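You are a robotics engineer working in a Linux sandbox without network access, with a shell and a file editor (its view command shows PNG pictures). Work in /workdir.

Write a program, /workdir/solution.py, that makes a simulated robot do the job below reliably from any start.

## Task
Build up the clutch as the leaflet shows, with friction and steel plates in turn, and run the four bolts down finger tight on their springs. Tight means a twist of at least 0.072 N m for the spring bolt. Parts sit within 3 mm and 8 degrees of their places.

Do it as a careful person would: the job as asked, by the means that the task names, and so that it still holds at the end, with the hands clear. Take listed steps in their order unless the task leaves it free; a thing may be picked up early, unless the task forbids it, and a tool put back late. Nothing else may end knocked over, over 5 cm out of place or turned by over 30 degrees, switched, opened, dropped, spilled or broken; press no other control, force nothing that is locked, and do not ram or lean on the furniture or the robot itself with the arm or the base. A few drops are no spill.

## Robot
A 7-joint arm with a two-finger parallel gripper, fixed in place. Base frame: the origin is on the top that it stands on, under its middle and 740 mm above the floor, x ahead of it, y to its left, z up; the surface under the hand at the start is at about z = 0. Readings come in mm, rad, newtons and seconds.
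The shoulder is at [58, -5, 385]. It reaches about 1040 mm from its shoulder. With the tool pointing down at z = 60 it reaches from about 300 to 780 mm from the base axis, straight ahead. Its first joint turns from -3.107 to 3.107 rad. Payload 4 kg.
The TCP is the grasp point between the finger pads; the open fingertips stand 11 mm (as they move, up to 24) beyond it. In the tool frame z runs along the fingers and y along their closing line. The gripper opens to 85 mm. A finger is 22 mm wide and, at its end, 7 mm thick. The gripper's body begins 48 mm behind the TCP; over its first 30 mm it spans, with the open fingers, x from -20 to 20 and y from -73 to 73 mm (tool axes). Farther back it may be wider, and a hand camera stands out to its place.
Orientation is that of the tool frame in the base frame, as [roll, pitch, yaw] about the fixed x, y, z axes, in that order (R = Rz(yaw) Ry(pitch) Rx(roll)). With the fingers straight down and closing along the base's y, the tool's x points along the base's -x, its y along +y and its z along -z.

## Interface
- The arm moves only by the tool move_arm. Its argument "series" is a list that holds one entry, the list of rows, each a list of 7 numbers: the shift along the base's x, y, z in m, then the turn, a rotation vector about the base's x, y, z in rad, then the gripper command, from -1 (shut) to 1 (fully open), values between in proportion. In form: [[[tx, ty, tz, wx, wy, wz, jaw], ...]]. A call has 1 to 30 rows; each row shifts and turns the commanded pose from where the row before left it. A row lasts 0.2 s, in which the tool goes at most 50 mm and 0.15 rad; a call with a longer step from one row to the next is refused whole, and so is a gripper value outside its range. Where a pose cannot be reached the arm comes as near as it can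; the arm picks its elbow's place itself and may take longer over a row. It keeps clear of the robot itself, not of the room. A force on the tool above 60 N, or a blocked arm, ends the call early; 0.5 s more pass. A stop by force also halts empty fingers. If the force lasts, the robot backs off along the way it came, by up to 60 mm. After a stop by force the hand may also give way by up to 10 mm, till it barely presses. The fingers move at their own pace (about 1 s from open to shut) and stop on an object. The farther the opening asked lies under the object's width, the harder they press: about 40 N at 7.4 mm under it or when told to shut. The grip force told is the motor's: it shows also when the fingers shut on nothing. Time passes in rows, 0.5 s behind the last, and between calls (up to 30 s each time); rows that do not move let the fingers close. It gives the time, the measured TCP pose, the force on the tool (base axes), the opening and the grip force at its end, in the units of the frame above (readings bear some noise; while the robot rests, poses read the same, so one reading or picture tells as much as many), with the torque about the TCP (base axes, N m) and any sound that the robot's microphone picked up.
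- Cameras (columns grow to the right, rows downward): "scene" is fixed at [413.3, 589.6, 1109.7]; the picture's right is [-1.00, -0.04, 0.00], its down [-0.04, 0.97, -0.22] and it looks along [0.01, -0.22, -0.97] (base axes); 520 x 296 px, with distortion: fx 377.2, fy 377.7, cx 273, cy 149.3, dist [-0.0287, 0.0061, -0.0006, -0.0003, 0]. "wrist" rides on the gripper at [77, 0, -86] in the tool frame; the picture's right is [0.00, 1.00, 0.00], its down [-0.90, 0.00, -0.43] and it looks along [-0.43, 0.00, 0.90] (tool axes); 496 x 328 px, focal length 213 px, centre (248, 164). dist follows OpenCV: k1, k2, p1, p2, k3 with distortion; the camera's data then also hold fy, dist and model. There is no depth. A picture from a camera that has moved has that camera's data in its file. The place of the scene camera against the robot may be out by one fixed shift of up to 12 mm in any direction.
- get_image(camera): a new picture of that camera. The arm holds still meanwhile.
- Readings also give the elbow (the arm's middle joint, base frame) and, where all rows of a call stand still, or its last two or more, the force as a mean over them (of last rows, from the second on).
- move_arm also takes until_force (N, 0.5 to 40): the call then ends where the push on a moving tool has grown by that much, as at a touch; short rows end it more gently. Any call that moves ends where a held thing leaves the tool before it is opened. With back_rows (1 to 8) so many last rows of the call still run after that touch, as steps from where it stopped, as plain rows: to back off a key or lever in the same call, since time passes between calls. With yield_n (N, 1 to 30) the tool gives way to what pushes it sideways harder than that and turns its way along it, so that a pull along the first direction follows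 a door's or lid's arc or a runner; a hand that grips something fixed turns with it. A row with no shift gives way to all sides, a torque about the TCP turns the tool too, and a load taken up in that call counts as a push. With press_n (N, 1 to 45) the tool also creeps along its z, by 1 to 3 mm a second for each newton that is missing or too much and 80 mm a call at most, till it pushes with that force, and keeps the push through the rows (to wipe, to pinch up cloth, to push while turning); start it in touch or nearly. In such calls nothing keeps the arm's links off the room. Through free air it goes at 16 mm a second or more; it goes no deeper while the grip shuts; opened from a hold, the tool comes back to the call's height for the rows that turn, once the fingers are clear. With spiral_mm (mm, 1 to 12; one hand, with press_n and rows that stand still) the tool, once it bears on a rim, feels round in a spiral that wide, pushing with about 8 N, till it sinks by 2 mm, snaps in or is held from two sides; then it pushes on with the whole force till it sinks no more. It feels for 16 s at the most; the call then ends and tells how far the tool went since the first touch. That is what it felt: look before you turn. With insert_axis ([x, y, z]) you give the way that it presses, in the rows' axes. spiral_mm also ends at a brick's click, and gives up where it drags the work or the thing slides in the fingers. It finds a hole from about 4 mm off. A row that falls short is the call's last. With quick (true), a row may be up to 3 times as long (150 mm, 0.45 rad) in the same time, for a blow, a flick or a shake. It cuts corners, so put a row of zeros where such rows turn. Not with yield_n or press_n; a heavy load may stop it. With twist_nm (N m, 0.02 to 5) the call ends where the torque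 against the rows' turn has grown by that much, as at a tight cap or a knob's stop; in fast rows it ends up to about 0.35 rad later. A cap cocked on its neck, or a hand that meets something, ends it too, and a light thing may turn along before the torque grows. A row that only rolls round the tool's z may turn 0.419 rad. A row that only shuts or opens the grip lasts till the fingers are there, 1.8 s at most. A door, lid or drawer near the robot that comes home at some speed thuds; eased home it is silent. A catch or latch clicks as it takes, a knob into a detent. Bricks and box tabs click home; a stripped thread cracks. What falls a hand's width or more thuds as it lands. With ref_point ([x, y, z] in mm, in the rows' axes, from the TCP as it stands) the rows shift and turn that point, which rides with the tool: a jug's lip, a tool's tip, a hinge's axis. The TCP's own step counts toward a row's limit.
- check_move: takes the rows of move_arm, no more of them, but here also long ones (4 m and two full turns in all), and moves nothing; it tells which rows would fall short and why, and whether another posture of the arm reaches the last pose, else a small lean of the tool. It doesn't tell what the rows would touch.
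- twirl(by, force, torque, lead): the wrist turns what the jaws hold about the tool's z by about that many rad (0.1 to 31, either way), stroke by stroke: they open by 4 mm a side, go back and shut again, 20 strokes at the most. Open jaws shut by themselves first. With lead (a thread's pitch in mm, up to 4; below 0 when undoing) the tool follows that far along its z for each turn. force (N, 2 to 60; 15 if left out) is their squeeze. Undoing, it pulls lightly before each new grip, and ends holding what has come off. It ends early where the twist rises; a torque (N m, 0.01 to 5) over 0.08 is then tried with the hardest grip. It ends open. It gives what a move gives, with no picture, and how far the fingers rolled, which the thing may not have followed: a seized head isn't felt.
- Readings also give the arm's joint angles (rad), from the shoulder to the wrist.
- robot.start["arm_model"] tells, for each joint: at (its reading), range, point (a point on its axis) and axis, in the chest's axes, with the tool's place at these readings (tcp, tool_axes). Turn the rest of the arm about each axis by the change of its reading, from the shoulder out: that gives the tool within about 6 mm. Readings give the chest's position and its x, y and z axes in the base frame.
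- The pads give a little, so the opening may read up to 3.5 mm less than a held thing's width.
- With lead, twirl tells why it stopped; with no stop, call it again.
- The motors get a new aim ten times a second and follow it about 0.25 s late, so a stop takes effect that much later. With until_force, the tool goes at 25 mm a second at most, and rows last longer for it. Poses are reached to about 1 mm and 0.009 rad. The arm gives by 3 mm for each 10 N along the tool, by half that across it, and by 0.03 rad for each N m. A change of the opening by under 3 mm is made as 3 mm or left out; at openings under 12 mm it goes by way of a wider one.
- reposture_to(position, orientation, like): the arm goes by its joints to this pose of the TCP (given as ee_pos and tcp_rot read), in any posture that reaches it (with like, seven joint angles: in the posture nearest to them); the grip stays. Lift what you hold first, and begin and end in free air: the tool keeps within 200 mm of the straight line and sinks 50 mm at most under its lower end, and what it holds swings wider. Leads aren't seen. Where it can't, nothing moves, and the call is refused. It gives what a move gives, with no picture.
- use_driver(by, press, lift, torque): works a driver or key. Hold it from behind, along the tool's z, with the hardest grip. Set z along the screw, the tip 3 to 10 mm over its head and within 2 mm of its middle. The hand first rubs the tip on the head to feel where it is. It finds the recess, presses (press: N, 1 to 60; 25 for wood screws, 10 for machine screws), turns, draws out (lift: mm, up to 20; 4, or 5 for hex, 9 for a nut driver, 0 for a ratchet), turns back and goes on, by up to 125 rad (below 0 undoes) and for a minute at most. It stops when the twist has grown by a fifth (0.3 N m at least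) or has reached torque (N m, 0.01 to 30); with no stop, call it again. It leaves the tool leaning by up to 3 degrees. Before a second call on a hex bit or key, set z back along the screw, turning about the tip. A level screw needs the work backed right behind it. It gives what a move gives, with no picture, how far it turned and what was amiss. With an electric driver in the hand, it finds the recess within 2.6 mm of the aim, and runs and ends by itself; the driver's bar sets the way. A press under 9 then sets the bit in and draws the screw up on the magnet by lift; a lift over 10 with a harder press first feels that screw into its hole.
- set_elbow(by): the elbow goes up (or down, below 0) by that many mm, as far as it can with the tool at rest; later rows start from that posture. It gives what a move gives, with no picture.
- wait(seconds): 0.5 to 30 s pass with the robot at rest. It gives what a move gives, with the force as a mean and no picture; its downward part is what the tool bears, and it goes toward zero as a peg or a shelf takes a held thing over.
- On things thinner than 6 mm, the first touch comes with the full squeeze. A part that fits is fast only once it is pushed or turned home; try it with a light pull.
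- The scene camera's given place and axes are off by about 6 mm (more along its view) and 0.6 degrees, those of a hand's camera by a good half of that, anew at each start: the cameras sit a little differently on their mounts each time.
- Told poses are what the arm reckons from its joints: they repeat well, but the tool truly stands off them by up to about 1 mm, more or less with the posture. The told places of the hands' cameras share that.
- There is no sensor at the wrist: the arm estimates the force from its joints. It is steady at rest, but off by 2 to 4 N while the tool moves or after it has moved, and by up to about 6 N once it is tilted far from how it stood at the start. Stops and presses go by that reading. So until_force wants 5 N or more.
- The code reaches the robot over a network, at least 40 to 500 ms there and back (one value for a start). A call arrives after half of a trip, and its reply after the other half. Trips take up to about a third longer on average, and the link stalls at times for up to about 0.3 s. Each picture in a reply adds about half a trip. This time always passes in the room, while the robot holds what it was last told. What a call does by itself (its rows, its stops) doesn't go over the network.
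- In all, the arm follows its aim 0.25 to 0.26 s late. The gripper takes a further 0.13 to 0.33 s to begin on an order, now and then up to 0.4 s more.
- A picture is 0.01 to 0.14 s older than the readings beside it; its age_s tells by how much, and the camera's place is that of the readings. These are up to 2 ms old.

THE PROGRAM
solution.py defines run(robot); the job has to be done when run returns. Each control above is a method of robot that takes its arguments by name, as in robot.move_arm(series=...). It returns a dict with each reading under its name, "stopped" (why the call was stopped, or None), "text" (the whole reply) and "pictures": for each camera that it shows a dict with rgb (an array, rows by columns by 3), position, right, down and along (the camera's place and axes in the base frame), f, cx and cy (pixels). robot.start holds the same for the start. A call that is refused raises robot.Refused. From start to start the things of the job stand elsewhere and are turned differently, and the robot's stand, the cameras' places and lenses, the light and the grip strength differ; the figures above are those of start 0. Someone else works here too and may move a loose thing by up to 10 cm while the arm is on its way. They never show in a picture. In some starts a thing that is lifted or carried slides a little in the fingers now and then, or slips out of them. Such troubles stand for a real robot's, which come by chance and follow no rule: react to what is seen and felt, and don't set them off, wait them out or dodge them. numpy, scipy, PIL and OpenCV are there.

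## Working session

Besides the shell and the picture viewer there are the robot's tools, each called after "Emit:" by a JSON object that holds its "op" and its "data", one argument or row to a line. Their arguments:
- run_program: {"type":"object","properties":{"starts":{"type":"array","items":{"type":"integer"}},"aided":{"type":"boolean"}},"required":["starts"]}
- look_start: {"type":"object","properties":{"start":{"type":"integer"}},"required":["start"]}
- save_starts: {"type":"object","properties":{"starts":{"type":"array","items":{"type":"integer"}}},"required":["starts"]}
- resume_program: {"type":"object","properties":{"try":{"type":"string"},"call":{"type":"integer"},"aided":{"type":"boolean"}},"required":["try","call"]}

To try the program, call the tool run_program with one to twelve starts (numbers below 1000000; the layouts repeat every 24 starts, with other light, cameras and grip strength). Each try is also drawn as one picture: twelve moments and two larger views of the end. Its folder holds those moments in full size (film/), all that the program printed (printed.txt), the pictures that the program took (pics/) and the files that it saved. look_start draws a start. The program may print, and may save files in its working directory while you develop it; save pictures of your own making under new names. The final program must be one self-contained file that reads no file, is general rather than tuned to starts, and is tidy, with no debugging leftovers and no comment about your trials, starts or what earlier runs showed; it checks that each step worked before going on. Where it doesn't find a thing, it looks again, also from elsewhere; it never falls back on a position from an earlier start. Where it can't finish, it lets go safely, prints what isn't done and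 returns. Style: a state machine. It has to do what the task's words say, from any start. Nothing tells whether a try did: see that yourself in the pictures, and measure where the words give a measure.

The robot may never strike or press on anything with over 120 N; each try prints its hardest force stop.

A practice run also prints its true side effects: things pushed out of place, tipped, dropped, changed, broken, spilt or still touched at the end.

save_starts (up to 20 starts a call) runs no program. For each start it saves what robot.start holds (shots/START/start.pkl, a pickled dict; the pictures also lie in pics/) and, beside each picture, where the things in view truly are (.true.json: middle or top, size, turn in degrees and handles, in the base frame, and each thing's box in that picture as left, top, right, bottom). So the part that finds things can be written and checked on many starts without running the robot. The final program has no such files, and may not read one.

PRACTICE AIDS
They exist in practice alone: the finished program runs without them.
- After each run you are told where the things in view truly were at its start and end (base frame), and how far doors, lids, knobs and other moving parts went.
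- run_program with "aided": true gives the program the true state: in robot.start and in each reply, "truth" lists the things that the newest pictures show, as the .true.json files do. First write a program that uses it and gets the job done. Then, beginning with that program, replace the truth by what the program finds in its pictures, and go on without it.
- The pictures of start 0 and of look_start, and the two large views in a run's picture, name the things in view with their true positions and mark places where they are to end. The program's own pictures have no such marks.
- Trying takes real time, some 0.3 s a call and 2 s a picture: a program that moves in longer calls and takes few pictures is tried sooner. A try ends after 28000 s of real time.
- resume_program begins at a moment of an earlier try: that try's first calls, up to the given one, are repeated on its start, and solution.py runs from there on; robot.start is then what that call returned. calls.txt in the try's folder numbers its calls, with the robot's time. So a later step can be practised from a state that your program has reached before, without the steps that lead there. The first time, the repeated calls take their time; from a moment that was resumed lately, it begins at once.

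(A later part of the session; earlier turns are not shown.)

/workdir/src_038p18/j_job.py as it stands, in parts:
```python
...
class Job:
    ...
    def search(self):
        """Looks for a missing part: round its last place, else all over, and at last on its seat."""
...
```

Emit:
{"op": "run_program", "data": {
  "starts": [240,241,242,243,244,245,246,247,248,249,250,251]
}}

```text
start 240: the program ran to its end; ended at 2373 s after 993 calls; force stops 0; side effects: none; picture: runs/039_start240/film.png
truly, at the start (base frame, mm): friction plate middle [780.0, 346.0, 14.0], turned -158.0 degrees; steel plate middle [193.0, 429.0, 13.0], turned -176.0 degrees; friction plate middle [624.0, 348.0, 14.0], turned -158.0 degrees; steel plate middle [46.0, 447.0, 18.0], turned -155.0 degrees; friction plate middle [778.0, 190.0, 14.0], turned -158.0 degrees; steel plate middle [173.0, 274.0, 13.0], turned -132.0 degrees; friction plate middle [622.0, 192.0, 14.0], turned -158.0 degrees; clutch pressure plate middle [18.0, 405.0, 21.0], turned 125.0 degrees; release bearing middle [292.0, 399.0, 24.0], turned -175.0 degrees; lifter pin middle [512.0, 299.0, 12.0], turned -117.0 degrees; clutch spring middle [475.0, 414.0, 34.0], turned -175.0 degrees; clutch spring middle [429.0, 410.0, 34.0], turned -175.0 degrees; clutch spring middle [383.0, 406.0, 34.0], turned -175.0 degrees; clutch spring middle [338.0, 402.0, 34.0], turned -175.0 degrees; spring bolt middle [581.0, 543.0, 10.0], turned -14.0 degrees; spring bolt middle [402.0, 103.0, 10.0], turned -148.0 degrees
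truly, at the end (base frame, mm): friction plate middle [390.0, 230.0, 57.0], turned -91.0 degrees; clutch pressure plate middle [390.0, 230.0, 67.0], turned 90.0 degrees; release bearing middle [390.0, 230.0, 76.0], turned 154.0 degrees; lifter pin middle [389.0, 230.0, 79.0], turned -102.0 degrees; spring bolt middle [410.0, 210.0, 88.0], turned 19.0 degrees; spring bolt middle [370.0, 250.0, 88.0], turned -112.0 degrees; spring bolt middle [370.0, 210.0, 88.0], turned 158.0 degrees; spring bolt middle [410.0, 250.0, 89.0], turned -121.0 degrees; clutch leaflet middle [355.0, -23.0, 133.0], turned 179.0 degrees; spring block middle [386.0, 383.0, 14.0], turned -175.0 degrees; friction plate rest middle [701.0, 269.0, 6.0], turned 179.0 degrees; steel plate rest middle [109.0, 361.0, 6.0], turned 173.0 degrees
Trouble: the part slipped out of the fingers
The clutch is built up and its four bolts are finger tight.

start 241: the program ran to its end; ended at 2501 s after 939 calls; force stops 0; side effects: none; picture: runs/039_start241/film.png
truly, at the start (base frame, mm): friction plate middle [178.0, 837.0, 14.0], turned -86.0 degrees; steel plate middle [192.0, 232.0, 13.0], turned -77.0 degrees; friction plate middle [128.0, 689.0, 14.0], turned -86.0 degrees; steel plate middle [199.0, 84.0, 13.0], turned -55.0 degrees; friction plate middle [326.0, 788.0, 14.0], turned -86.0 degrees; steel plate middle [348.0, 239.0, 13.0], turned -33.0 degrees; friction plate middle [276.0, 640.0, 14.0], turned -86.0 degrees; clutch pressure plate middle [287.0, 39.0, 22.0], turned 68.0 degrees; release bearing middle [140.0, 340.0, 24.0], turned -89.0 degrees; lifter pin middle [424.0, 521.0, 12.0], turned 126.0 degrees; clutch spring middle [135.0, 524.0, 34.0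], turned -89.0 degrees; clutch spring middle [136.0, 478.0, 34.0], turned -89.0 degrees; clutch spring middle [137.0, 432.0, 34.0], turned -89.0 degrees; clutch spring middle [138.0, 386.0, 34.0], turned -89.0 degrees; spring bolt middle [407.0, 350.0, 10.0], turned 151.0 degrees; spring bolt middle [309.0, 553.0, 10.0], turned -161.0 degrees
truly, at the end (base frame, mm): friction plate middle [320.0, 440.0, 57.0], turned -180.0 degrees; clutch pressure plate middle [320.0, 440.0, 67.0], turned 90.0 degrees; release bearing middle [320.0, 439.0, 76.0], turned -74.0 degrees; lifter pin middle [320.0, 439.0, 79.0], turned 143.0 degrees; spring bolt middle [300.0, 420.0, 88.0], turned -83.0 degrees; spring bolt middle [300.0, 460.0, 89.0], turned 89.0 degrees; spring bolt middle [340.0, 460.0, 88.0], turned -109.0 degrees; spring bolt middle [340.0, 420.0, 88.0], turned 12.0 degrees; spring block middle [161.0, 432.0, 14.0], turned -88.0 degrees; clutch leaflet middle [577.0, 430.0, 133.0], turned -90.0 degrees; steel plate rest middle [273.0, 162.0, 6.0], turned -88.0 degrees; friction plate rest middle [227.0, 738.0, 6.0], turned -108.0 degrees
Trouble: the part slipped out of the fingers
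Trouble: the bolt is not where it was thought to be
Trouble: the part slipped out of the fingers
Trouble: the bolt has slid in the fingers
Trouble: the bolt cannot be put on the block as it is held
Trouble: the bolt cannot be put on the block as it is held
The clutch is built up and its four bolts are finger tight.

start 242: the program ran to its end; ended at 5020 s after 1147 calls; force stops 0; side effects: none; picture: runs/039_start242/film.png
truly, at the start (base frame, mm): friction plate middle [739.0, -232.0, 14.0], turned -161.0 degrees; steel plate middle [112.0, -230.0, 13.0], turned -165.0 degrees; friction plate middle [583.0, -222.0, 14.0], turned -161.0 degrees; friction plate middle [728.0, -388.0, 14.0], turned -161.0 degrees; steel plate middle [122.0, -385.0, 13.0], turned -121.0 degrees; friction plate middle [572.0, -377.0, 14.0], turned -161.0 degrees; clutch pressure plate middle [44.0, -480.0, 9.0], turned -3.0 degrees; release bearing middle [248.0, -147.0, 24.0], turned -180.0 degrees; lifter pin middle [359.0, -48.0, 12.0], turned 50.0 degrees; clutch spring middle [432.0, -147.0, 34.0], turned 180.0 degrees; clutch spring middle [386.0, -147.0, 34.0], turned 180.0 degrees; clutch spring middle [340.0, -147.0, 34.0], turned 180.0 degrees; clutch spring middle [294.0, -147.0, 34.0], turned 180.0 degrees; spring bolt middle [450.0, -356.0, 10.0], turned 133.0 degrees; spring bolt middle [254.0, -71.0, 10.0], turned 86.0 degrees; spring bolt middle [551.0, -92.0, 10.0], turned 22.0 degrees
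truly, at the end (base frame, mm): friction plate middle [340.0, -320.0, 57.0], turned 90.0 degrees; clutch pressure plate middle [340.0, -320.0, 67.0], turned -1.0 degrees; release bearing middle [340.0, -320.0, 76.0], turned -168.0 degrees; lifter pin middle [340.0, -320.0, 79.0], turned 33.0 degrees; spring bolt middle [360.0, -340.0, 88.0], turned -144.0 degrees; spring bolt middle [320.0, -340.0, 88.0], turned -150.0 degrees; spring bolt middle [320.0, -300.0, 88.0], turned 11.0 degrees; spring bolt middle [360.0, -300.0, 89.0], turned 57.0 degrees; spring block middle [340.0, -170.0, 14.0], turned 180.0 degrees; clutch leaflet middle [340.0, -574.0, 133.0], turned 180.0 degrees; steel plate rest middle [43.0, -312.0, 6.0], turned -176.0 degrees; friction plate rest middle [656.0, -305.0, 6.0], turned 176.0 degrees
Trouble: the part slipped out of the fingers
Trouble: the pressure plate is not seen where it was
Trouble: the bolt has slid in the fingers
Trouble: the bolt cannot be put on the block as it is held
Trouble: the bolt cannot be put on the block as it is held
Trouble: the part slipped out of the fingers
The clutch is built up and its four bolts are finger tight.

start 243: the program ran to its end; ended at 2572 s after 1063 calls; force stops 0; side effects: none; picture: runs/039_start243/film.png
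truly, at the start (base frame, mm): friction plate middle [766.0, 378.0, 14.0], turned -120.0 degrees; steel plate middle [317.0, -40.0, 13.0], turned -129.0 degrees; friction plate middle [641.0, 284.0, 14.0], turned -120.0 degrees; steel plate middle [204.0, -136.0, 13.0], turned -107.0 degrees; friction plate middle [860.0, 253.0, 14.0], turned -120.0 degrees; steel plate middle [418.0, -159.0, 13.0], turned -85.0 degrees; friction plate middle [735.0, 159.0, 14.0], turned -120.0 degrees; clutch pressure plate middle [384.0, -120.0, 23.0], turned -95.0 degrees; release bearing middle [350.0, 71.0, 24.0], turned -135.0 degrees; lifter pin middle [344.0, 239.0, 12.0], turned 134.0 degrees; clutch spring middle [480.0, 202.0, 34.0], turned -135.0 degrees; clutch spring middle [448.0, 169.0, 34.0], turned -135.0 degrees; clutch spring middle [415.0, 136.0, 34.0], turned -135.0 degrees; clutch spring middle [383.0, 104.0, 34.0], turned -135.0 degrees; spring bolt middle [607.0, -93.0, 10.0], turned -39.0 degrees; spring bolt middle [554.0, 127.0, 10.0], turned 157.0 degrees
truly, at the end (base frame, mm): friction plate middle [537.0, 14.0, 57.0], turned -91.0 degrees; clutch pressure plate middle [537.0, 15.0, 67.0], turned -135.0 degrees; release bearing middle [537.0, 15.0, 76.0], turned -119.0 degrees; lifter pin middle [538.0, 15.0, 79.0], turned 120.0 degrees; spring bolt middle [509.0, 14.0, 88.0], turned 22.0 degrees; spring bolt middle [537.0, 42.0, 89.0], turned -163.0 degrees; spring bolt middle [537.0, -14.0, 88.0], turned -73.0 degrees; spring bolt middle [565.0, 14.0, 88.0], turned 74.0 degrees; spring block middle [431.0, 120.0, 14.0], turned -135.0 degrees; clutch leaflet middle [661.0, -220.0, 133.0], turned -136.0 degrees; steel plate rest middle [311.0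, -147.0, 6.0], turned -140.0 degrees
Trouble: the part slipped out of the fingers
Trouble: the part slipped out of the fingers
Trouble: the part slipped out of the fingers
Trouble: the bolt is not where it was thought to be
The clutch is built up and its four bolts are finger tight.

start 244: the program ran to its end; ended at 2218 s after 884 calls; force stops 0; side effects: none; picture: runs/039_start244/film.png
truly, at the start (base frame, mm): friction plate middle [241.0, 811.0, 14.0], turned -87.0 degrees; steel plate middle [263.0, 162.0, 13.0], turned -73.0 degrees; friction plate middle [189.0, 664.0, 14.0], turned -87.0 degrees; steel plate middle [278.0, 15.0, 13.0], turned -51.0 degrees; friction plate middle [388.0, 759.0, 14.0], turned -87.0 degrees; steel plate middle [418.0, 178.0, 13.0], turned -29.0 degrees; friction plate middle [336.0, 612.0, 14.0], turned -87.0 degrees; clutch pressure plate middle [311.0, 99.0, 23.0], turned 87.0 degrees; release bearing middle [206.0, 279.0, 24.0], turned -89.0 degrees; lifter pin middle [348.0, 320.0, 20.0], turned -169.0 degrees; clutch spring middle [201.0, 463.0, 34.0], turned -89.0 degrees; clutch spring middle [202.0, 417.0, 34.0], turned -89.0 degrees; clutch spring middle [204.0, 371.0, 34.0], turned -89.0 degrees; clutch spring middle [205.0, 325.0, 34.0], turned -89.0 degrees; spring bolt middle [497.0, 370.0, 10.0], turned 8.0 degrees; spring bolt middle [404.0, 505.0, 10.0], turned 123.0 degrees
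truly, at the end (base frame, mm): friction plate middle [370.0, 390.0, 57.0], turned -90.0 degrees; clutch pressure plate middle [370.0, 390.0, 67.0], turned 180.0 degrees; release bearing middle [371.0, 390.0, 76.0], turned -87.0 degrees; lifter pin middle [371.0, 389.0, 79.0], turned 81.0 degrees; spring bolt middle [350.0, 370.0, 88.0], turned -87.0 degrees; spring bolt middle [350.0, 410.0, 89.0], turned -55.0 degrees; spring bolt middle [390.0, 370.0, 88.0], turned 32.0 degrees; spring bolt middle [390.0, 410.0, 88.0], turned -139.0 degrees; spring block middle [227.0, 372.0, 14.0], turned -89.0 degrees; clutch leaflet middle [626.0, 376.0, 133.0], turned -89.0 degrees; steel plate rest middle [348.0, 96.0, 6.0], turned -84.0 degrees; friction plate rest middle [289.0, 712.0, 6.0], turned -110.0 degrees
truly, parts that move: brown mailer right inner wall turns from 90 (shut) to 0 (open) degrees: 0 at the start, 0 to 0 on the way, 0 at the end; brown mailer right wall top turns from 90 (shut) to 0 (open) degrees: 0 at the start, 0 to 0 on the way, 0 at the end; brown mailer right back ear turns from 90 (shut) to 0 (open) degrees: 0 at the start, 0 to 0 on the way, 0 at the end
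Trouble: no clear way to a pose
The clutch is built up and its four bolts are finger tight.

start 245: the program ran to its end; ended at 2682 s after 940 calls; force stops 0; side effects: none; picture: runs/039_start245/film.png
truly, at the start (base frame, mm): friction plate middle [257.0, 839.0, 14.0], turned -84.0 degrees; steel plate middle [218.0, 199.0, 13.0], turned -69.0 degrees; friction plate middle [213.0, 689.0, 14.0], turned -84.0 degrees; steel plate middle [243.0, 53.0, 13.0], turned -47.0 degrees; friction plate middle [407.0, 794.0, 14.0], turned -84.0 degrees; steel plate middle [372.0, 225.0, 13.0], turned -25.0 degrees; friction plate middle [362.0, 645.0, 14.0], turned -84.0 degrees; clutch pressure plate middle [387.0, 124.0, 22.0], turned 135.0 degrees; release bearing middle [197.0, 348.0, 24.0], turned -90.0 degrees; lifter pin middle [484.0, 367.0, 12.0], turned 49.0 degrees; clutch spring middle [197.0, 532.0, 34.0], turned -90.0 degrees; clutch spring middle [197.0, 486.0, 34.0], turned -90.0 degrees; clutch spring middle [197.0, 440.0, 34.0], turned -90.0 degrees; clutch spring middle [197.0, 394.0, 34.0], turned -90.0 degrees; spring bolt middle [86.0, 568.0, 10.0], turned 45.0 degrees; spring bolt middle [66.0, 458.0, 10.0], turned 157.0 degrees
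truly, at the end (base frame, mm): friction plate middle [370.0, 440.0, 57.0], turned -180.0 degrees; clutch pressure plate middle [371.0, 440.0, 67.0], turned -90.0 degrees; release bearing middle [371.0, 441.0, 76.0], turned -89.0 degrees; lifter pin middle [370.0, 441.0, 79.0], turned 52.0 degrees; spring bolt middle [390.0, 460.0, 88.0], turned -122.0 degrees; spring bolt middle [350.0, 420.0, 88.0], turned -45.0 degrees; spring bolt middle [390.0, 420.0, 88.0], turned -132.0 degrees; spring bolt middle [350.0, 460.0, 89.0], turned -4.0 degrees; spring block middle [220.0, 440.0, 14.0], turned -90.0 degrees; clutch leaflet middle [614.0, 470.0, 133.0], turned -92.0 degrees; friction plate rest middle [310.0, 742.0, 6.0], turned -107.0 degrees; steel plate rest middle [308.0, 139.0, 6.0], turned -80.0 degrees
The clutch is built up and its four bolts are finger tight.

start 246: the program ran to its end; ended at 2420 s after 987 calls; force stops 0; side effects: none; picture: runs/039_start246/film.png
truly, at the start (base frame, mm): friction plate middle [258.0, 813.0, 14.0], turned -71.0 degrees; steel plate middle [190.0, 215.0, 13.0], turned -71.0 degrees; friction plate middle [250.0, 657.0, 14.0], turned -71.0 degrees; steel plate middle [211.0, 68.0, 13.0], turned -49.0 degrees; friction plate middle [414.0, 804.0, 14.0], turned -71.0 degrees; steel plate middle [344.0, 237.0, 13.0], turned -27.0 degrees; friction plate middle [405.0, 649.0, 14.0], turned -71.0 degrees; clutch pressure plate middle [455.0, 78.0, 9.0], turned -22.0 degrees; release bearing middle [197.0, 348.0, 24.0], turned -90.0 degrees; lifter pin middle [157.0, 415.0, 12.0], turned 117.0 degrees; clutch spring middle [197.0, 532.0, 34.0], turned -90.0 degrees; clutch spring middle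 [197.0, 486.0, 34.0], turned -90.0 degrees; clutch spring middle [197.0, 440.0, 34.0], turned -90.0 degrees; clutch spring middle [197.0, 394.0, 34.0], turned -90.0 degrees; spring bolt middle [109.0, 573.0, 10.0], turned -171.0 degrees; spring bolt middle [92.0, 382.0, 10.0], turned -159.0 degrees
truly, at the end (base frame, mm): friction plate middle [370.0, 440.0, 57.0], turned -45.0 degrees; clutch pressure plate middle [370.0, 440.0, 67.0], turned 0.0 degrees; release bearing middle [370.0, 440.0, 76.0], turned -90.0 degrees; lifter pin middle [370.0, 440.0, 79.0], turned 78.0 degrees; spring bolt middle [350.0, 420.0, 88.0], turned -91.0 degrees; spring bolt middle [390.0, 420.0, 88.0], turned -49.0 degrees; spring bolt middle [350.0, 460.0, 89.0], turned -60.0 degrees; spring bolt middle [390.0, 460.0, 88.0], turned 144.0 degrees; spring block middle [224.0, 440.0, 14.0], turned -90.0 degrees; clutch leaflet middle [621.0, 463.0, 133.0], turned -89.0 degrees; steel plate rest middle [277.0, 153.0, 6.0], turned -82.0 degrees; friction plate rest middle [332.0, 731.0, 6.0], turned -93.0 degrees
Trouble: the steel plate is not seen in the fingers
Trouble: the steel plate is not seen in the fingers
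Trouble: the steel plate is not seen in the fingers
Trouble: the part slipped out of the fingers
Trouble: the bolt is not where it was thought to be
The clutch is built up and its four bolts are finger tight.

start 247: the program ran to its end; ended at 4502 s after 2017 calls; force stops 0; side effects: clutch bolt2 on the floor; picture: runs/039_start247/film.png
truly, at the start (base frame, mm): friction plate middle [16.0, 259.0, 14.0], turned 12.0 degrees; steel plate middle [644.0, 175.0, 13.0], turned 17.0 degrees; friction plate middle [169.0, 232.0, 14.0], turned 12.0 degrees; steel plate middle [791.0, 189.0, 13.0], turned 39.0 degrees; friction plate middle [43.0, 413.0, 14.0], turned 12.0 degrees; steel plate middle [628.0, 330.0, 13.0], turned 61.0 degrees; friction plate middle [197.0, 385.0, 14.0], turned 12.0 degrees; clutch pressure plate middle [656.0, 257.0, 23.0], turned 121.0 degrees; release bearing middle [502.0, 197.0, 24.0], turned 0.0 degrees; lifter pin middle [318.0, 286.0, 12.0], turned 161.0 degrees; clutch spring middle [318.0, 197.0, 34.0], turned 0.0 degrees; clutch spring middle [364.0, 197.0, 34.0], turned 0.0 degrees; clutch spring middle [410.0, 197.0, 34.0], turned 0.0 degrees; clutch spring middle [456.0, 197.0, 34.0], turned 0.0 degrees; spring bolt middle [303.0, 139.0, 10.0], turned -114.0 degrees; spring bolt middle [519.0, 341.0, 10.0], turned 147.0 degrees
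truly, at the end (base frame, mm): friction plate middle [410.0, 370.0, 57.0], turned -1.0 degrees; friction plate middle [410.0, 370.0, 48.0], turned -45.0 degrees; clutch pressure plate middle [410.0, 371.0, 67.0], turned 180.0 degrees; release bearing middle [410.0, 371.0, 76.0], turned 57.0 degrees; lifter pin middle [410.0, 370.0, 79.0], turned 163.0 degrees; clutch spring middle [391.0, 390.0, 77.0], turned -31.0 degrees; clutch spring middle [430.0, 390.0, 77.0], turned -28.0 degrees; clutch spring middle [390.0, 350.0, 77.0], turned 30.0 degrees; clutch spring middle [430.0, 350.0, 77.0], turned 103.0 degrees; spring bolt middle [430.0, 350.0, 88.0], turned -111.0 degrees; spring bolt middle [390.0, 350.0, 89.0], turned 135.0 degrees; spring bolt middle [430.0, 390.0, 89.0], turned 128.0 degrees; spring block middle [410.0, 220.0, 14.0], turned 0.0 degrees; clutch leaflet middle [410.0, 624.0, 133.0], turned 0.0 degrees; friction plate rest middle [106.0, 322.0, 6.0], turned -10.0 degrees; steel plate rest middle [710.0, 260.0, 6.0], turned 6.0 degrees
Trouble: the pressure plate has slid in the fingers and is put back
Trouble: the part slipped out of the fingers
Trouble: the bolt is not where it was thought to be
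Trouble: the part slipped out of the fingers
Trouble: the bolt is not where it was thought to be
Trouble: the bolt is not where it was thought to be
Trouble: the bolt is not where it was thought to be
Trouble: the bolt is not where it was thought to be
Trouble: the bolt is not where it was thought to be
Trouble: the bolt is not where it was thought to be
Trouble: the bolt is not where it was thought to be
Trouble: the bolt is not where it was thought to be
Trouble: the bolt is not where it was thought to be
Trouble: the bolt is not where it was thought to be
Trouble: the bolt is not where it was thought to be
Trouble: the bolt is not where it was thought to be
Trouble: the bolt is not where it was thought to be
Trouble: the bolt is not where it was thought to be
Trouble: the bolt is not where it was thought to be
Trouble: the bolt is not where it was thought to be
Trouble: the bolt is not where it was thought to be
Trouble: the bolt is not where it was thought to be
Trouble: the bolt is not where it was thought to be
Trouble: the bolt is not where it was thought to be
Trouble: the bolt is not where it was thought to be
Trouble: the bolt is not where it was thought to be
Trouble: the bolt is not where it was thought to be
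Trouble: the bolt is not where it was thought to be
Trouble: the bolt is not where it was thought to be
Trouble: the bolt is not where it was thought to be
Trouble: the bolt is not where it was thought to be
Trouble: the bolt is not where it was thought to be
Trouble: the bolt is not where it was thought to be
Not done: fit a bolt, tighten a bolt

start 248: the program ran to its end; ended at 2705 s after 960 calls; force stops 0; side effects: none; picture: runs/039_start248/film.png
truly, at the start (base frame, mm): friction plate middle [206.0, 200.0, 14.0], turned -43.0 degrees; steel plate middle [554.0, -321.0, 13.0], turned -34.0 degrees; friction plate middle [270.0, 58.0, 14.0], turned -43.0 degrees; steel plate middle [660.0, -425.0, 13.0], turned -12.0 degrees; friction plate middle [348.0, 265.0, 14.0], turned -43.0 degrees; steel plate middle [664.0, -209.0, 13.0], turned 10.0 degrees; friction plate middle [412.0, 123.0, 14.0], turned -43.0 degrees; clutch pressure plate middle [660.0, -441.0, 23.0], turned 52.0 degrees; release bearing middle [494.0, -216.0, 24.0], turned -45.0 degrees; lifter pin middle [336.0, -222.0, 12.0], turned -52.0 degrees; clutch spring middle [364.0, -86.0, 34.0], turned -45.0 degrees; clutch spring middle [397.0, -118.0, 34.0], turned -45.0 degrees; clutch spring middle [429.0, -151.0, 34.0], turned -45.0 degrees; clutch spring middle [462.0, -183.0, 34.0], turned -45.0 degrees; spring bolt middle [535.0, 53.0, 18.0], turned -111.0 degrees; spring bolt middle [623.0, 67.0, 10.0], turned -30.0 degrees
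truly, at the end (base frame, mm): friction plate middle [552.0, -28.0, 57.0], turned -46.0 degrees; clutch pressure plate middle [552.0, -28.0, 67.0], turned 45.0 degrees; release bearing middle [552.0, -28.0, 76.0], turned 14.0 degrees; lifter pin middle [552.0, -28.0, 79.0], turned -10.0 degrees; clutch spring middle [552.0, 0.0, 76.0], turned -78.0 degrees; clutch spring middle [579.0, -29.0, 76.0], turned -2.0 degrees; clutch spring middle [524.0, -29.0, 77.0], turned -15.0 degrees; clutch spring middle [552.0, -56.0, 76.0], turned 59.0 degrees; spring bolt middle [524.0, -28.0, 89.0], turned 142.0 degrees; spring bolt middle [580.0, -28.0, 88.0], turned 67.0 degrees; spring bolt middle [552.0, 0.0, 88.0], turned 135.0 degrees; spring bolt middle [552.0, -56.0, 88.0], turned 79.0 degrees; spring block middle [445.0, -134.0, 14.0], turned -45.0 degrees; clutch leaflet middle [731.0, 151.0, 133.0], turned -45.0 degrees; friction plate rest middle [308.0, 166.0, 6.0], turned -66.0 degrees; steel plate rest middle [662.0, -317.0, 6.0], turned -44.0 degrees
Trouble: the part slipped out of the fingers
Trouble: the part slipped out of the fingers
The clutch is built up and its four bolts are finger tight.

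start 249: the program ran to its end; ended at 2432 s after 876 calls; force stops 0; side effects: none; picture: runs/039_start249/film.png
truly, at the start (base frame, mm): steel plate middle [506.0, -204.0, 13.0], turned -39.0 degrees; friction plate middle [214.0, 160.0, 14.0], turned -35.0 degrees; steel plate middle [602.0, -316.0, 13.0], turned -17.0 degrees; friction plate middle [263.0, 375.0, 14.0], turned -35.0 degrees; steel plate middle [625.0, -103.0, 13.0], turned 5.0 degrees; friction plate middle [346.0, 243.0, 14.0], turned -35.0 degrees; clutch pressure plate middle [547.0, -216.0, 23.0], turned 145.0 degrees; release bearing middle [424.0, -150.0, 24.0], turned -43.0 degrees; clutch spring middle [290.0, -24.0, 34.0], turned -43.0 degrees; clutch spring middle [391.0, -119.0, 34.0], turned -43.0 degrees; spring bolt middle [425.0, 182.0, 10.0], turned -164.0 degrees; spring bolt middle [632.0, 52.0, 10.0], turned 22.0 degrees; clutch leaflet middle [690.0, 202.0, 133.0], turned -45.0 degrees; spring block middle [373.0, -70.0, 14.0], turned -43.0 degrees; steel plate rest middle [614.0, -210.0, 6.0], turned -50.0 degrees; friction plate rest middle [238.0, 268.0, 6.0], turned -58.0 degrees
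truly, at the end (base frame, mm): friction plate middle [481.0, 42.0, 57.0], turned -45.0 degrees; clutch pressure plate middle [481.0, 42.0, 67.0], turned 135.0 degrees; release bearing middle [481.0, 42.0, 76.0], turned 14.0 degrees; lifter pin middle [481.0, 42.0, 79.0], turned -78.0 degrees; spring bolt middle [481.0, 14.0, 88.0], turned 150.0 degrees; spring bolt middle [481.0, 70.0, 88.0], turned -134.0 degrees; spring bolt middle [453.0, 42.0, 89.0], turned -124.0 degrees; spring bolt middle [509.0, 42.0, 89.0], turned -173.0 degrees; spring block middle [373.0, -70.0, 14.0], turned -43.0 degrees; clutch leaflet middle [690.0, 202.0, 133.0], turned -45.0 degrees; steel plate rest middle [614.0, -210.0, 6.0], turned -50.0 degrees; friction plate rest middle [238.0, 268.0, 6.0], turned -58.0 degrees
truly, parts that move: brown mailer right inner wall turns from 90 (shut) to 0 (open) degrees: 0 at the start, 0 to 0 on the way, 0 at the end; brown mailer right wall top turns from 90 (shut) to 0 (open) degrees: 0 at the start, 0 to 0 on the way, 0 at the end
Trouble: the pressure plate is not seen where it was
Trouble: the bolt's thread has not caught
Trouble: the bolt's thread has not caught
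The clutch is built up and its four bolts are finger tight.

start 250: the program ran to its end; ended at 2400 s after 994 calls; force stops 0; side effects: none; picture: runs/039_start250/film.png
truly, at the start (base frame, mm): friction plate middle [291.0, 693.0, 14.0], turned -73.0 degrees; steel plate middle [265.0, 82.0, 13.0], turned -81.0 degrees; friction plate middle [276.0, 537.0, 14.0], turned -73.0 degrees; steel plate middle [260.0, -66.0, 19.0], turned -60.0 degrees; friction plate middle [446.0, 678.0, 14.0], turned -73.0 degrees; steel plate middle [421.0, 77.0, 13.0], turned -37.0 degrees; friction plate middle [431.0, 522.0, 14.0], turned -73.0 degrees; clutch pressure plate middle [306.0, -73.0, 20.0], turned -50.0 degrees; release bearing middle [197.0, 198.0, 24.0], turned -90.0 degrees; lifter pin middle [479.0, 314.0, 12.0], turned 166.0 degrees; clutch spring middle [197.0, 382.0, 34.0], turned -90.0 degrees; clutch spring middle [197.0, 336.0, 34.0], turned -90.0 degrees; clutch spring middle [197.0, 290.0, 34.0], turned -90.0 degrees; clutch spring middle [197.0, 244.0, 34.0], turned -90.0 degrees; spring bolt middle [112.0, 249.0, 10.0], turned -34.0 degrees; spring bolt middle [116.0, 300.0, 10.0], turned 25.0 degrees
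truly, at the end (base frame, mm): friction plate middle [370.0, 290.0, 57.0], turned 180.0 degrees; clutch pressure plate middle [370.0, 291.0, 67.0], turned 90.0 degrees; release bearing middle [370.0, 291.0, 76.0], turned -77.0 degrees; lifter pin middle [369.0, 291.0, 79.0], turned -6.0 degrees; clutch spring middle [390.0, 310.0, 76.0], turned -77.0 degrees; clutch spring middle [350.0, 310.0, 77.0], turned -169.0 degrees; clutch spring middle [350.0, 271.0, 77.0], turned -105.0 degrees; spring bolt middle [350.0, 270.0, 88.0], turned -141.0 degrees; spring bolt middle [390.0, 270.0, 88.0], turned -110.0 degrees; spring bolt middle [390.0, 310.0, 88.0], turned -44.0 degrees; spring bolt middle [350.0, 310.0, 89.0], turned -54.0 degrees; spring block middle [220.0, 290.0, 14.0], turned -90.0 degrees; clutch leaflet middle [625.0, 306.0, 133.0], turned -90.0 degrees; steel plate rest middle [340.0, 6.0, 6.0], turned -92.0 degrees; friction plate rest middle [361.0, 608.0, 6.0], turned -95.0 degrees
Trouble: the bolt is not seen where it was
The clutch is built up and its four bolts are finger tight.

start 251: the program ran to its end; ended at 1066 s after 474 calls; force stops 0; side effects: none; picture: runs/039_start251/film.png
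truly, at the start (base frame, mm): friction plate middle [346.0, -760.0, 14.0], turned 110.0 degrees; steel plate middle [416.0, -187.0, 13.0], turned 96.0 degrees; friction plate middle [353.0, -604.0, 14.0], turned 110.0 degrees; steel plate middle [430.0, -40.0, 13.0], turned 118.0 degrees; friction plate middle [190.0, -753.0, 14.0], turned 110.0 degrees; steel plate middle [261.0, -173.0, 13.0], turned 140.0 degrees; friction plate middle [197.0, -597.0, 14.0], turned 110.0 degrees; clutch pressure plate middle [393.0, 53.0, 17.0], turned -86.0 degrees; release bearing middle [403.0, -298.0, 24.0], turned 90.0 degrees; lifter pin middle [525.0, -430.0, 12.0], turned -171.0 degrees; clutch spring middle [403.0, -482.0, 34.0], turned 90.0 degrees; clutch spring middle [403.0, -436.0, 34.0], turned 90.0 degrees; clutch spring middle [403.0, -390.0, 34.0], turned 90.0 degrees; clutch spring middle [403.0, -344.0, 34.0], turned 90.0 degrees; spring bolt middle [529.0, -389.0, 10.0], turned -5.0 degrees; spring bolt middle [492.0, -573.0, 10.0], turned -139.0 degrees
truly, at the end (base frame, mm): friction plate middle [230.0, -390.0, 57.0], turned 45.0 degrees; steel plate middle [230.0, -390.0, 55.0], turned 30.0 degrees; friction plate middle [230.0, -390.0, 52.0], turned 180.0 degrees; friction plate middle [230.0, -390.0, 48.0], turned 135.0 degrees; clutch pressure plate middle [368.0, 110.0, 9.0], turned -85.0 degrees; release bearing middle [403.0, -298.0, 24.0], turned 90.0 degrees; lifter pin middle [525.0, -430.0, 12.0], turned -171.0 degrees; clutch spring middle [403.0, -482.0, 34.0], turned 90.0 degrees; clutch spring middle [403.0, -436.0, 34.0], turned 90.0 degrees; clutch spring middle [403.0, -390.0, 34.0], turned 90.0 degrees; clutch spring middle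 [403.0, -344.0, 34.0], turned 90.0 degrees; spring bolt middle [529.0, -389.0, 10.0], turned -5.0 degrees; spring bolt middle [146.0, -260.0, 10.0], turned 140.0 degrees; spring bolt middle [492.0, -573.0, 10.0], turned -139.0 degrees; spring bolt middle [540.0, -339.0, 10.0], turned -64.0 degrees; small mainshaft gear middle [380.0, 190.0, 8.0], turned 90.0 degrees
Trouble: the pressure plate is not seen where it was
Trouble: no way to grip the pressure plate
Trouble: no way to grip the pressure plate
Trouble: no way to grip the pressure plate
Trouble: no way to grip the pressure plate
Trouble: no way to grip the pressure plate
Trouble: no way to grip the pressure plate
Trouble: no way to grip the pressure plate
Trouble: no way to grip the pressure plate
Trouble: no way to grip the pressure plate
Trouble: no way to grip the pressure plate
Trouble: no way to grip the pressure plate
Trouble: no way to grip the pressure plate
Trouble: no way to grip the pressure plate
Trouble: no way to grip the pressure plate
Trouble: no way to grip the pressure plate
Trouble: no way to grip the pressure plate
Trouble: no way to grip the pressure plate
Trouble: no way to grip the pressure plate
Trouble: no way to grip the pressure plate
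Trouble: no way to grip the pressure plate
Trouble: no way to grip the pressure plate
Trouble: no way to grip the pressure plate
Trouble: no way to grip the pressure plate
Trouble: no way to grip the pressure plate
Trouble: no way to grip the pressure plate
Trouble: no way to grip the pressure plate
Trouble: no way to grip the pressure plate
Trouble: no way to grip the pressure plate
Trouble: no way to grip the pressure plate
Trouble: no way to grip the pressure plate
Trouble: no way to grip the pressure plate
Trouble: no way to grip the pressure plate
Trouble: no way to grip the pressure plate
Trouble: no way to grip the pressure plate
Trouble: no way to grip the pressure plate
Trouble: no way to grip the pressure plate
Trouble: no way to grip the pressure plate
Trouble: no way to grip the pressure plate
Trouble: no way to grip the pressure plate
Trouble: no way to grip the pressure plate
Trouble: no way to grip the pressure plate
Trouble: no way to grip the pressure plate
Not done: fit a pressure plate, fit a release bearing, fit a lifter pin, fit a spring, fit a spring, fit a spring, fit a spring, fit a bolt, fit a bolt, fit a bolt, fit a bolt, tighten a bolt, tighten a bolt, tighten a bolt, tighten a bolt
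```

```bash
cd /workdir; uptime; ls -la --time-style=full-iso runs | tail -14; for s in 247 251; do ls runs/039_start$s | head; ls runs/039_start$s/pics | wc -l; done; for s in 240 241 242 243 244 245 246 247 248 249 250 251; do echo $s $(ls -lt --time-style=+%T runs/039_start$s/pics | sed -n '2p;$p' | awk '{print $6}') $(stat -c %y runs/039_start$s/film.png); done; cat t47.py; cat lib.py
```

```text
 17:58:23 up 21:08,  0 users,  load average: 0.01, 0.03, 0.00
drwxr-xr-x   4 agent agent 4096 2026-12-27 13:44:28.514177816 +0000 038_start1116
drwxr-xr-x   4 agent agent 4096 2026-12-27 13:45:25.634175251 +0000 038_start253
drwxr-xr-x   4 agent agent 4096 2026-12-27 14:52:59.825993182 +0000 039_start240
drwxr-xr-x   4 agent agent 4096 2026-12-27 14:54:10.617990003 +0000 039_start241
drwxr-xr-x   4 agent agent 4096 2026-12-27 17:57:35.033495807 +0000 039_start242
drwxr-xr-x   4 agent agent 4096 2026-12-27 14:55:36.825986131 +0000 039_start243
drwxr-xr-x   4 agent agent 4096 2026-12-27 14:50:58.145998647 +0000 039_start244
drwxr-xr-x   4 agent agent 4096 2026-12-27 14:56:53.153982704 +0000 039_start245
drwxr-xr-x   4 agent agent 4096 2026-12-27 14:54:36.929988821 +0000 039_start246
drwxr-xr-x   4 agent agent 4096 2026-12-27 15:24:20.273908733 +0000 039_start247
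drwxr-xr-x   4 agent agent 4096 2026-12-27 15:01:22.941970588 +0000 039_start248
drwxr-xr-x   4 agent agent 4096 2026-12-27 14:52:43.189993929 +0000 039_start249
drwxr-xr-x   4 agent agent 4096 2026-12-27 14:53:01.205993120 +0000 039_start250
drwxr-xr-x   4 agent agent 4096 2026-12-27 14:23:39.438072239 +0000 039_start251
calls.txt
film
film.png
pics
printed.txt
solution.py
1192
calls.txt
film
film.png
pics
printed.txt
solution.py
344
240 00:00:00 00:00:00 1970-01-01 00:00:00.000000000 +0000
241 00:00:00 00:00:00 1970-01-01 00:00:00.000000000 +0000
242 00:00:00 00:00:00 1970-01-01 00:00:00.000000000 +0000
243 00:00:00 00:00:00 1970-01-01 00:00:00.000000000 +0000
244 00:00:00 00:00:00 1970-01-01 00:00:00.000000000 +0000
245 00:00:00 00:00:00 1970-01-01 00:00:00.000000000 +0000
246 00:00:00 00:00:00 1970-01-01 00:00:00.000000000 +0000
247 00:00:00 00:00:00 1970-01-01 00:00:00.000000000 +0000
248 00:00:00 00:00:00 1970-01-01 00:00:00.000000000 +0000
249 00:00:00 00:00:00 1970-01-01 00:00:00.000000000 +0000
250 00:00:00 00:00:00 1970-01-01 00:00:00.000000000 +0000
251 00:00:00 00:00:00 1970-01-01 00:00:00.000000000 +0000
exec(open('lib.py').read())
def loadpic(f,mount=NO_SHIFT,mat=None):
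    d=json.load(open(f[:-4]+'.json')); d['rgb']=cv2.imread(f)[...,::-1].copy()
    if 'scene' in f: return Picture(d,mat=mat)
    tool=told_camera(d)@CAMERA_ON_TOOL.inverse
    return Picture(d,mount,tool,85.0,mat)
if __name__=='__main__':
    D='runs/031_start253/pics/'
    sc=loadpic(D+'001_scene.png'); pl=spot_baskets(sc); print([p.p.round() for p in pl])
    p=loadpic(D+'003_wrist.png'); near=pl[0].p
    grid = Grid(near, 220, 2.0, BASE_TOP)
    red, _ = grid.mosaic([p], redness)
    score, rough = grid.matches(red, basket_template, 130, np.radians(np.arange(0, 180, 3)), 1, 1)[0]
    print(score,rough.p,np.degrees(rough.yaw))
    ims=[]
    for turn in (0,PI/2):
        pose,share=fit_outline([p], BASE_OUTLINE, level(*rough.p[:2], 0, rough.yaw + turn),freedoms((10, 10, 8, 0, 0, 0.1)), (4, 3, 2, 1.5), basket_hiders)
        pose2, share2 = fit_outline([p], BASKET_OUTLINE, pose, freedoms((5, 5, 8, 0.02, 0.02, 0.03)),(2, 1.5), basket_hiders)
        print(turn,share,pose.p,np.degrees(pose.yaw),share2,pose2.p)
        ims.append(show(p,pose2(BASKET_OUTLINE.points),5,320))
    cv2.imwrite('v/a.png',np.hstack(ims))
    b=locate_basket(p,near); print(b)
import glob,pickle,json,time
for _f in sorted(glob.glob('/workdir/src/*.py')): exec(compile(open(_f).read(),_f,'exec'))
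from util import mont
def start(s): return pickle.load(open(f'/workdir/shots/{s}/start.pkl','rb'))
def show(pic,pts=None,sc=2,box=None,mask=False,col=(0,255,0)):
    im=pic.rgb.copy()
    if mask: im[...,0]+=60*(1-pic.free)
    im=cv2.resize(np.clip(im,0,255).astype(np.uint8)[...,::-1],None,fx=sc,fy=sc,interpolation=cv2.INTER_CUBIC)
    if pts is not None:
        uv=(pic.project(pts)+.5)*sc-.5
        for u,v in uv:
            if 0<=u<im.shape[1]-1 and 0<=v<im.shape[0]-1: im[int(round(v)),int(round(u))]=col; im[int(round(v)),int(round(u))+(sc>1)-(u>im.shape[1]-3)]=col
        if box:
            m=np.median(uv,0).astype(int); im=cv2.getRectSubPix(im,(2*box,2*box),(float(m[0]),float(m[1])))
    return im
def lab(im,t): cv2.putText(im,str(t),(3,14),0,.45,(0,255,255),1); return im
def loadlog(d,mount=None,keep=lambda l:True):
    L=pickle.load(open(d+'/log.pkl','rb')); fs=sorted(glob.glob(d+'/pics/*_wrist.png'),key=lambda f:int(f.split('/')[-1].split('_')[0]))[-len(L):]
    cal=[l['basket'] for l in L if 'basket' in l]
    out=[]
    for l,f in zip(L,fs):
        if not keep(l): continue
        data=dict(l['data'],rgb=cv2.imread(f)[...,::-1].copy())
        m=mount or (Pose(*cal[-1][2:]) if cal else Pose(*l['mount']))
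        p=Picture(data,m,Pose(*l['tool']),l['opening'],L[-1]['mat']); p.log=l; p.file=f; out.append(p)
    return out,(Pose(*cal[-1][:2]) if cal else None)
np.set_printoptions(suppress=True,linewidth=200)
def loadcal(run):
    P,b=loadlog(run); C=[p for p in P if p.log['tag'] in ('top','cal')][-8:]
    b,sh,m=calibrate(C,b,NO_SHIFT)
    for p in P: p.camera=p.told@m
    return P,b,m
import os
def rundir(s): return sorted(d for d in glob.glob(f'/workdir/runs/*_start{s}') if os.path.basename(d)[:3] in ('009','010','011'))[-1]
def dataset(s):
    P,b=loadlog(rundir(s)); 
    T=[]
    for p in P:
        for t in p.log['truth'] or []:
            if all(t['name']!=u['name'] or flat_distance(t['centre'],u['centre'])>5 for u in T): T.append(t)
    return P,b,T
def ortho(p,pose,hx,hy,z,res):
    x,y=np.meshgrid(np.arange(-hx,hx+1e-6,res),np.arange(hy,-hy-1e-6,-res))
    uv=p.project(pose(np.stack([x,y,0*x+z],-1))).astype(np.float32)
    im=np.clip(cv2.remap(p.rgb,uv,None,cv2.INTER_CUBIC),0,255).astype(np.uint8)[...,::-1].copy()
    return im
def ticks(im,hx,hy,res,step):
    for v in np.arange(-(hx//step)*step,hx,step): cv2.line(im,(int((v+hx)/res),0),(int((v+hx)/res),8),(0,255,0)); cv2.putText(im,'%d'%v,(int((v+hx)/res)-8,20),0,.35,(0,255,0))
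    for v in np.arange(-(hy//step)*step,hy,step): cv2.line(im,(0,int((hy-v)/res)),(8,int((hy-v)/res)),(0,255,0)); cv2.putText(im,'%d'%v,(10,int((hy-v)/res)+4),0,.35,(0,255,0))
    return im
def measure(pics,make,par,free,reaches=(3,2,1.5,1,1),shift=.7):
    par=dict(par); off=np.zeros((len(pics),3))
    for reach in reaches:
        o=make(par); obs=[]
        for p,d in zip(pics,off):
            X=o.points+d; seen=p.sees(X); n,of,v=p.find_edges(X,o.tangents,reach); obs.append((seen&v,p.project(X)+n*of[:,None],n))
        def res(x):
            o=make(dict(par,**dict(zip(free,x)))); D=x[len(free):].reshape(-1,3)
            return np.concatenate([((p.project(o.points+d)-uv)*n).sum(1)[ok] for p,d,(ok,uv,n) in zip(pics,D,obs)]+[D.ravel()*shift*4])
        r=optimize.least_squares(res,np.r_[[par[k] for k in free],off.ravel()],loss='cauchy',f_scale=.4,max_nfev=12); par.update(zip(free,r.x)); off=r.x[len(free):].reshape(-1,3)
    print({k:round(float(par[k]),2) for k in free},'med',np.median(abs(r.fun)).round(2))
    return par,off
exec(open('/workdir/known.py').read())
def dataset(s):
    k=KNOWN[s]; m=Pose(vec(*k['m'][:3]),rot(k['m'][3:])); P,_=loadlog(rundir(s),m); b=level(*k['b'][:2],0,k['b'][2])
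    T=[]
    for p in P:
        for t in p.log['truth'] or []:
            if all(t['name']!=u['name'] or flat_distance(t['centre'],u['centre'])>5 for u in T): T.append(t)
    return P,b,T
def leaf(s): k=KNOWN[s]; return level(*k['lf'][:2],2,k['lf'][2])
def close(s,run='014',name=None):
    P,b=loadlog(f'/workdir/runs/{run}_start{s}',keep=lambda l:name is None or l['tag'][0]==name); L=pickle.load(open(f'/workdir/runs/{run}_start{s}/log.pkl','rb')); more=[l['more'] for l in L if 'more' in l][0]
    B=Bench(24); B.basket=b; B.leaflet=Pose(*more[:2]); B.block=Pose(*more[2:]); B.overview=[p for p in P if p.log['tag']=='cal']
    G={}
    for p in P:
        if isinstance(p.log['tag'],tuple): G.setdefault(str(p.log['tag']),[]).append(p)
    T=[]
    for p in P:
        for t in p.log['truth'] or []:
            if all(t['name']!=u['name'] or flat_distance(t['centre'],u['centre'])>5 for u in T): T.append(t)
    T+=[t for t in [dict(name=n,centre=c,yaw=y,tilt=t) for n,c,y,t in KNOWN[s]['T']] if all(t['name']!=u['name'] or flat_distance(t['centre'],u['centre'])>5 for u in T)]
    out=[]
    for Q in G.values():
        kind=[k for k in KINDS if k.name==Q[0].log['tag'][0]][0]; c=vec(*Q[0].log['tag'][1])
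        t=[t for t in T if flat_distance(t['centre'],c)<15 and t['name'].split()[-1]==kind.name.split()[-1]]
        out.append((kind,c,Q,t[0] if t else None))
    return B,out
def crop(p,c,half=35,sc=3):
    im=cv2.getRectSubPix(p.rgb[...,::-1].astype(np.uint8).copy(),(2*half,2*half),tuple(map(float,p.project(c))))
    return cv2.resize(im,None,fx=sc,fy=sc,interpolation=cv2.INTER_CUBIC)
def pics(run,s,idx):
    d=f'/workdir/runs/{run}_start{s}'; L=pickle.load(open(d+'/log.pkl','rb')); fs=sorted(glob.glob(d+'/pics/*_wrist.png'),key=lambda f:int(f.split('/')[-1].split('_')[0]))[-len(L):]
    out=[]
    for i in idx:
        l=L[i]; p=Picture(dict(l['data'],rgb=cv2.imread(fs[i])[...,::-1].copy()),Pose(*L[-1]['mount']),Pose(*l['tool']),l['opening'],L[-1]['mat']); p.log=l; p.i=i; out.append(p)
    return out
def sheet(P,name='a',cols=3,sc=1):
    ims=[lab(show(p,sc=sc),'%s %s'%(p.i,p.log['tag'])) for p in P]
    while len(ims)%cols: ims.append(ims[0]*0)
    cv2.imwrite(f'/workdir/v/{name}.png',np.vstack([np.hstack(ims[k:k+cols]) for k in range(0,len(ims),cols)]))
def state(run,s,call):
    C=pickle.load(open(f'/workdir/runs/{run}_start{s}/ck.pkl','rb')); c=C[max(k for k in C if k<=call)]
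    B=Bench(24); B.basket,B.leaflet,B.block,_=[Pose(*x) for x in c['fix']]
    B.parts=[Part([k for k in KINDS if k.name==n][0],Pose(p,R),m[0],False,*m[1:]) for n,p,R,*m in c['parts']]; return B
def logof(run,s): return pickle.load(open(f'/workdir/runs/{run}_start{s}/log.pkl','rb'))
def note(*a): pass
class Fake0:
    class Refused(Exception): pass
    def __init__(s,st): s.start=st
def setr(arm,l):
    arm.reading=dict(ee_pos=l['tool'][0],tcp_rot=Rotation.from_matrix(l['tool'][1]).as_euler('xyz'),grip_width=l['opening'],stopped=None); arm.reading['joint angles']=l['q']
def mkjob(run,s,i):
    L=logof(run,s); B=state(run,s,L[i]['call']); C=pickle.load(open(f'/workdir/runs/{run}_start{s}/ck.pkl','rb')); c=C[max(k for k in C if k<=L[i]['call'])]
    job=Job(Fake0(c['model'])); job.bench.__dict__.update(B.__dict__); B=job.bench; B.rests=c.get('rests',[]); job.eyes.mount=Pose(*c['fix'][3]); job.eyes.mat=c['mat']
    B.overview=[Picture(dict(rgb=rgb,position=p,right=R[:,0],down=R[:,1],along=R[:,2],f=f[0],cx=cc[0],cy=cc[1]),Pose(*c['fix'][3]),Pose(tp,tR),o,c['mat']) for rgb,p,R,f,cc,tp,tR,o in pickle.load(open(f'/workdir/runs/{run}_start{s}/ov.pkl','rb'))]
    setr(job.arm,L[i]); return job,L
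```

View /workdir/runs/039_start251/film.png

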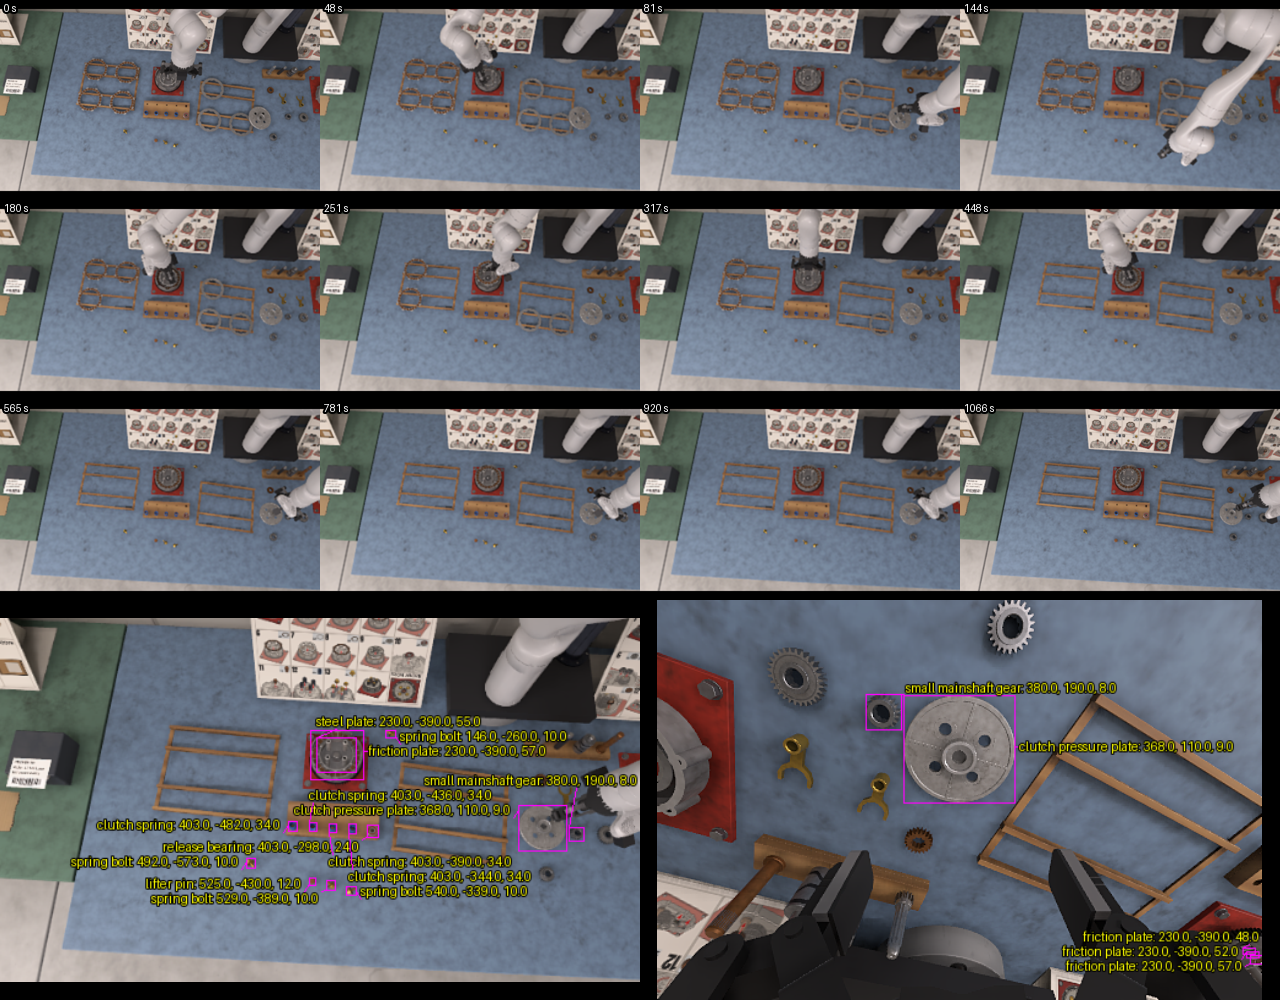

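```bash
cd /workdir && head -3 runs/039_start242/calls.txt | cut -c1-200; python - <<'EOF'
import re
L=open('runs/039_start242/calls.txt').read().splitlines()
print(len(L))
T=[]
for l in L:
    m=re.search(r'([\d.]+) s',l)
    T.append(float(m.group(1)) if m else None)
prev=0
for i,(l,t) in enumerate(zip(L,T)):
    if t is None: continue
    if t-prev>20: print(round(t-prev),l[:110])
    prev=t
EOF
```

```text
1 0.1 s get_image
2 15.0 s reposture_to
3 15.0 s get_image
1140
20 28 98.2 s reposture_to
34 594 982.0 s twirl
34 596 1017.0 s twirl
43 598 1060.6 s twirl
34 600 1095.3 s twirl
39 602 1135.0 s twirl
34 706 1357.4 s twirl
34 708 1392.0 s twirl
44 710 1436.4 s twirl
34 712 1471.0 s twirl
40 714 1511.6 s twirl
63 718 1591.4 s twirl
76 720 1667.9 s twirl
48 722 1716.8 s twirl
39 724 1756.9 s twirl
73 738 1847.2 s twirl
68 740 1915.8 s twirl
62 742 1978.2 s twirl
85 744 2064.2 s twirl
68 746 2133.2 s twirl
63 748 2196.6 s twirl
62 750 2259.4 s twirl
60 752 2320.6 s twirl
48 754 2369.3 s twirl
32 769 2433.3 s twirl
36 771 2469.6 s twirl
64 773 2534.8 s twirl
39 775 2574.6 s twirl
39 777 2614.5 s twirl
46 781 2674.6 s twirl
66 783 2741.3 s twirl
47 787 2801.5 s twirl
34 800 2851.5 s twirl
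51 802 2903.3 s twirl
76 804 2980.4 s twirl
59 806 3040.3 s twirl
56 808 3097.1 s twirl
63 810 3161.3 s twirl
37 814 3212.0 s twirl
50 816 3262.4 s twirl
44 818 3307.2 s twirl
60 833 3385.6 s twirl
62 835 3448.1 s twirl
68 837 3516.3 s twirl
75 839 3592.2 s twirl
65 841 3658.4 s twirl
56 843 3715.5 s twirl
30 845 3746.4 s twirl
73 847 3820.2 s twirl
34 944 4019.4 s twirl
34 946 4054.0 s twirl
42 948 4097.2 s twirl
34 950 4131.5 s twirl
40 952 4171.9 s twirl
34 954 4206.6 s twirl
34 1093 4473.2 s twirl
34 1095 4507.9 s twirl
43 1097 4551.6 s twirl
34 1099 4586.0 s twirl
40 1101 4626.5 s twirl
58 1103 4684.8 s twirl
69 1105 4754.5 s twirl
62 1107 4817.5 s twirl
49 1109 4867.0 s twirl
45 1111 4912.8 s twirl
35 1125 4966.3 s twirl
35 1127 5001.7 s twirl
```

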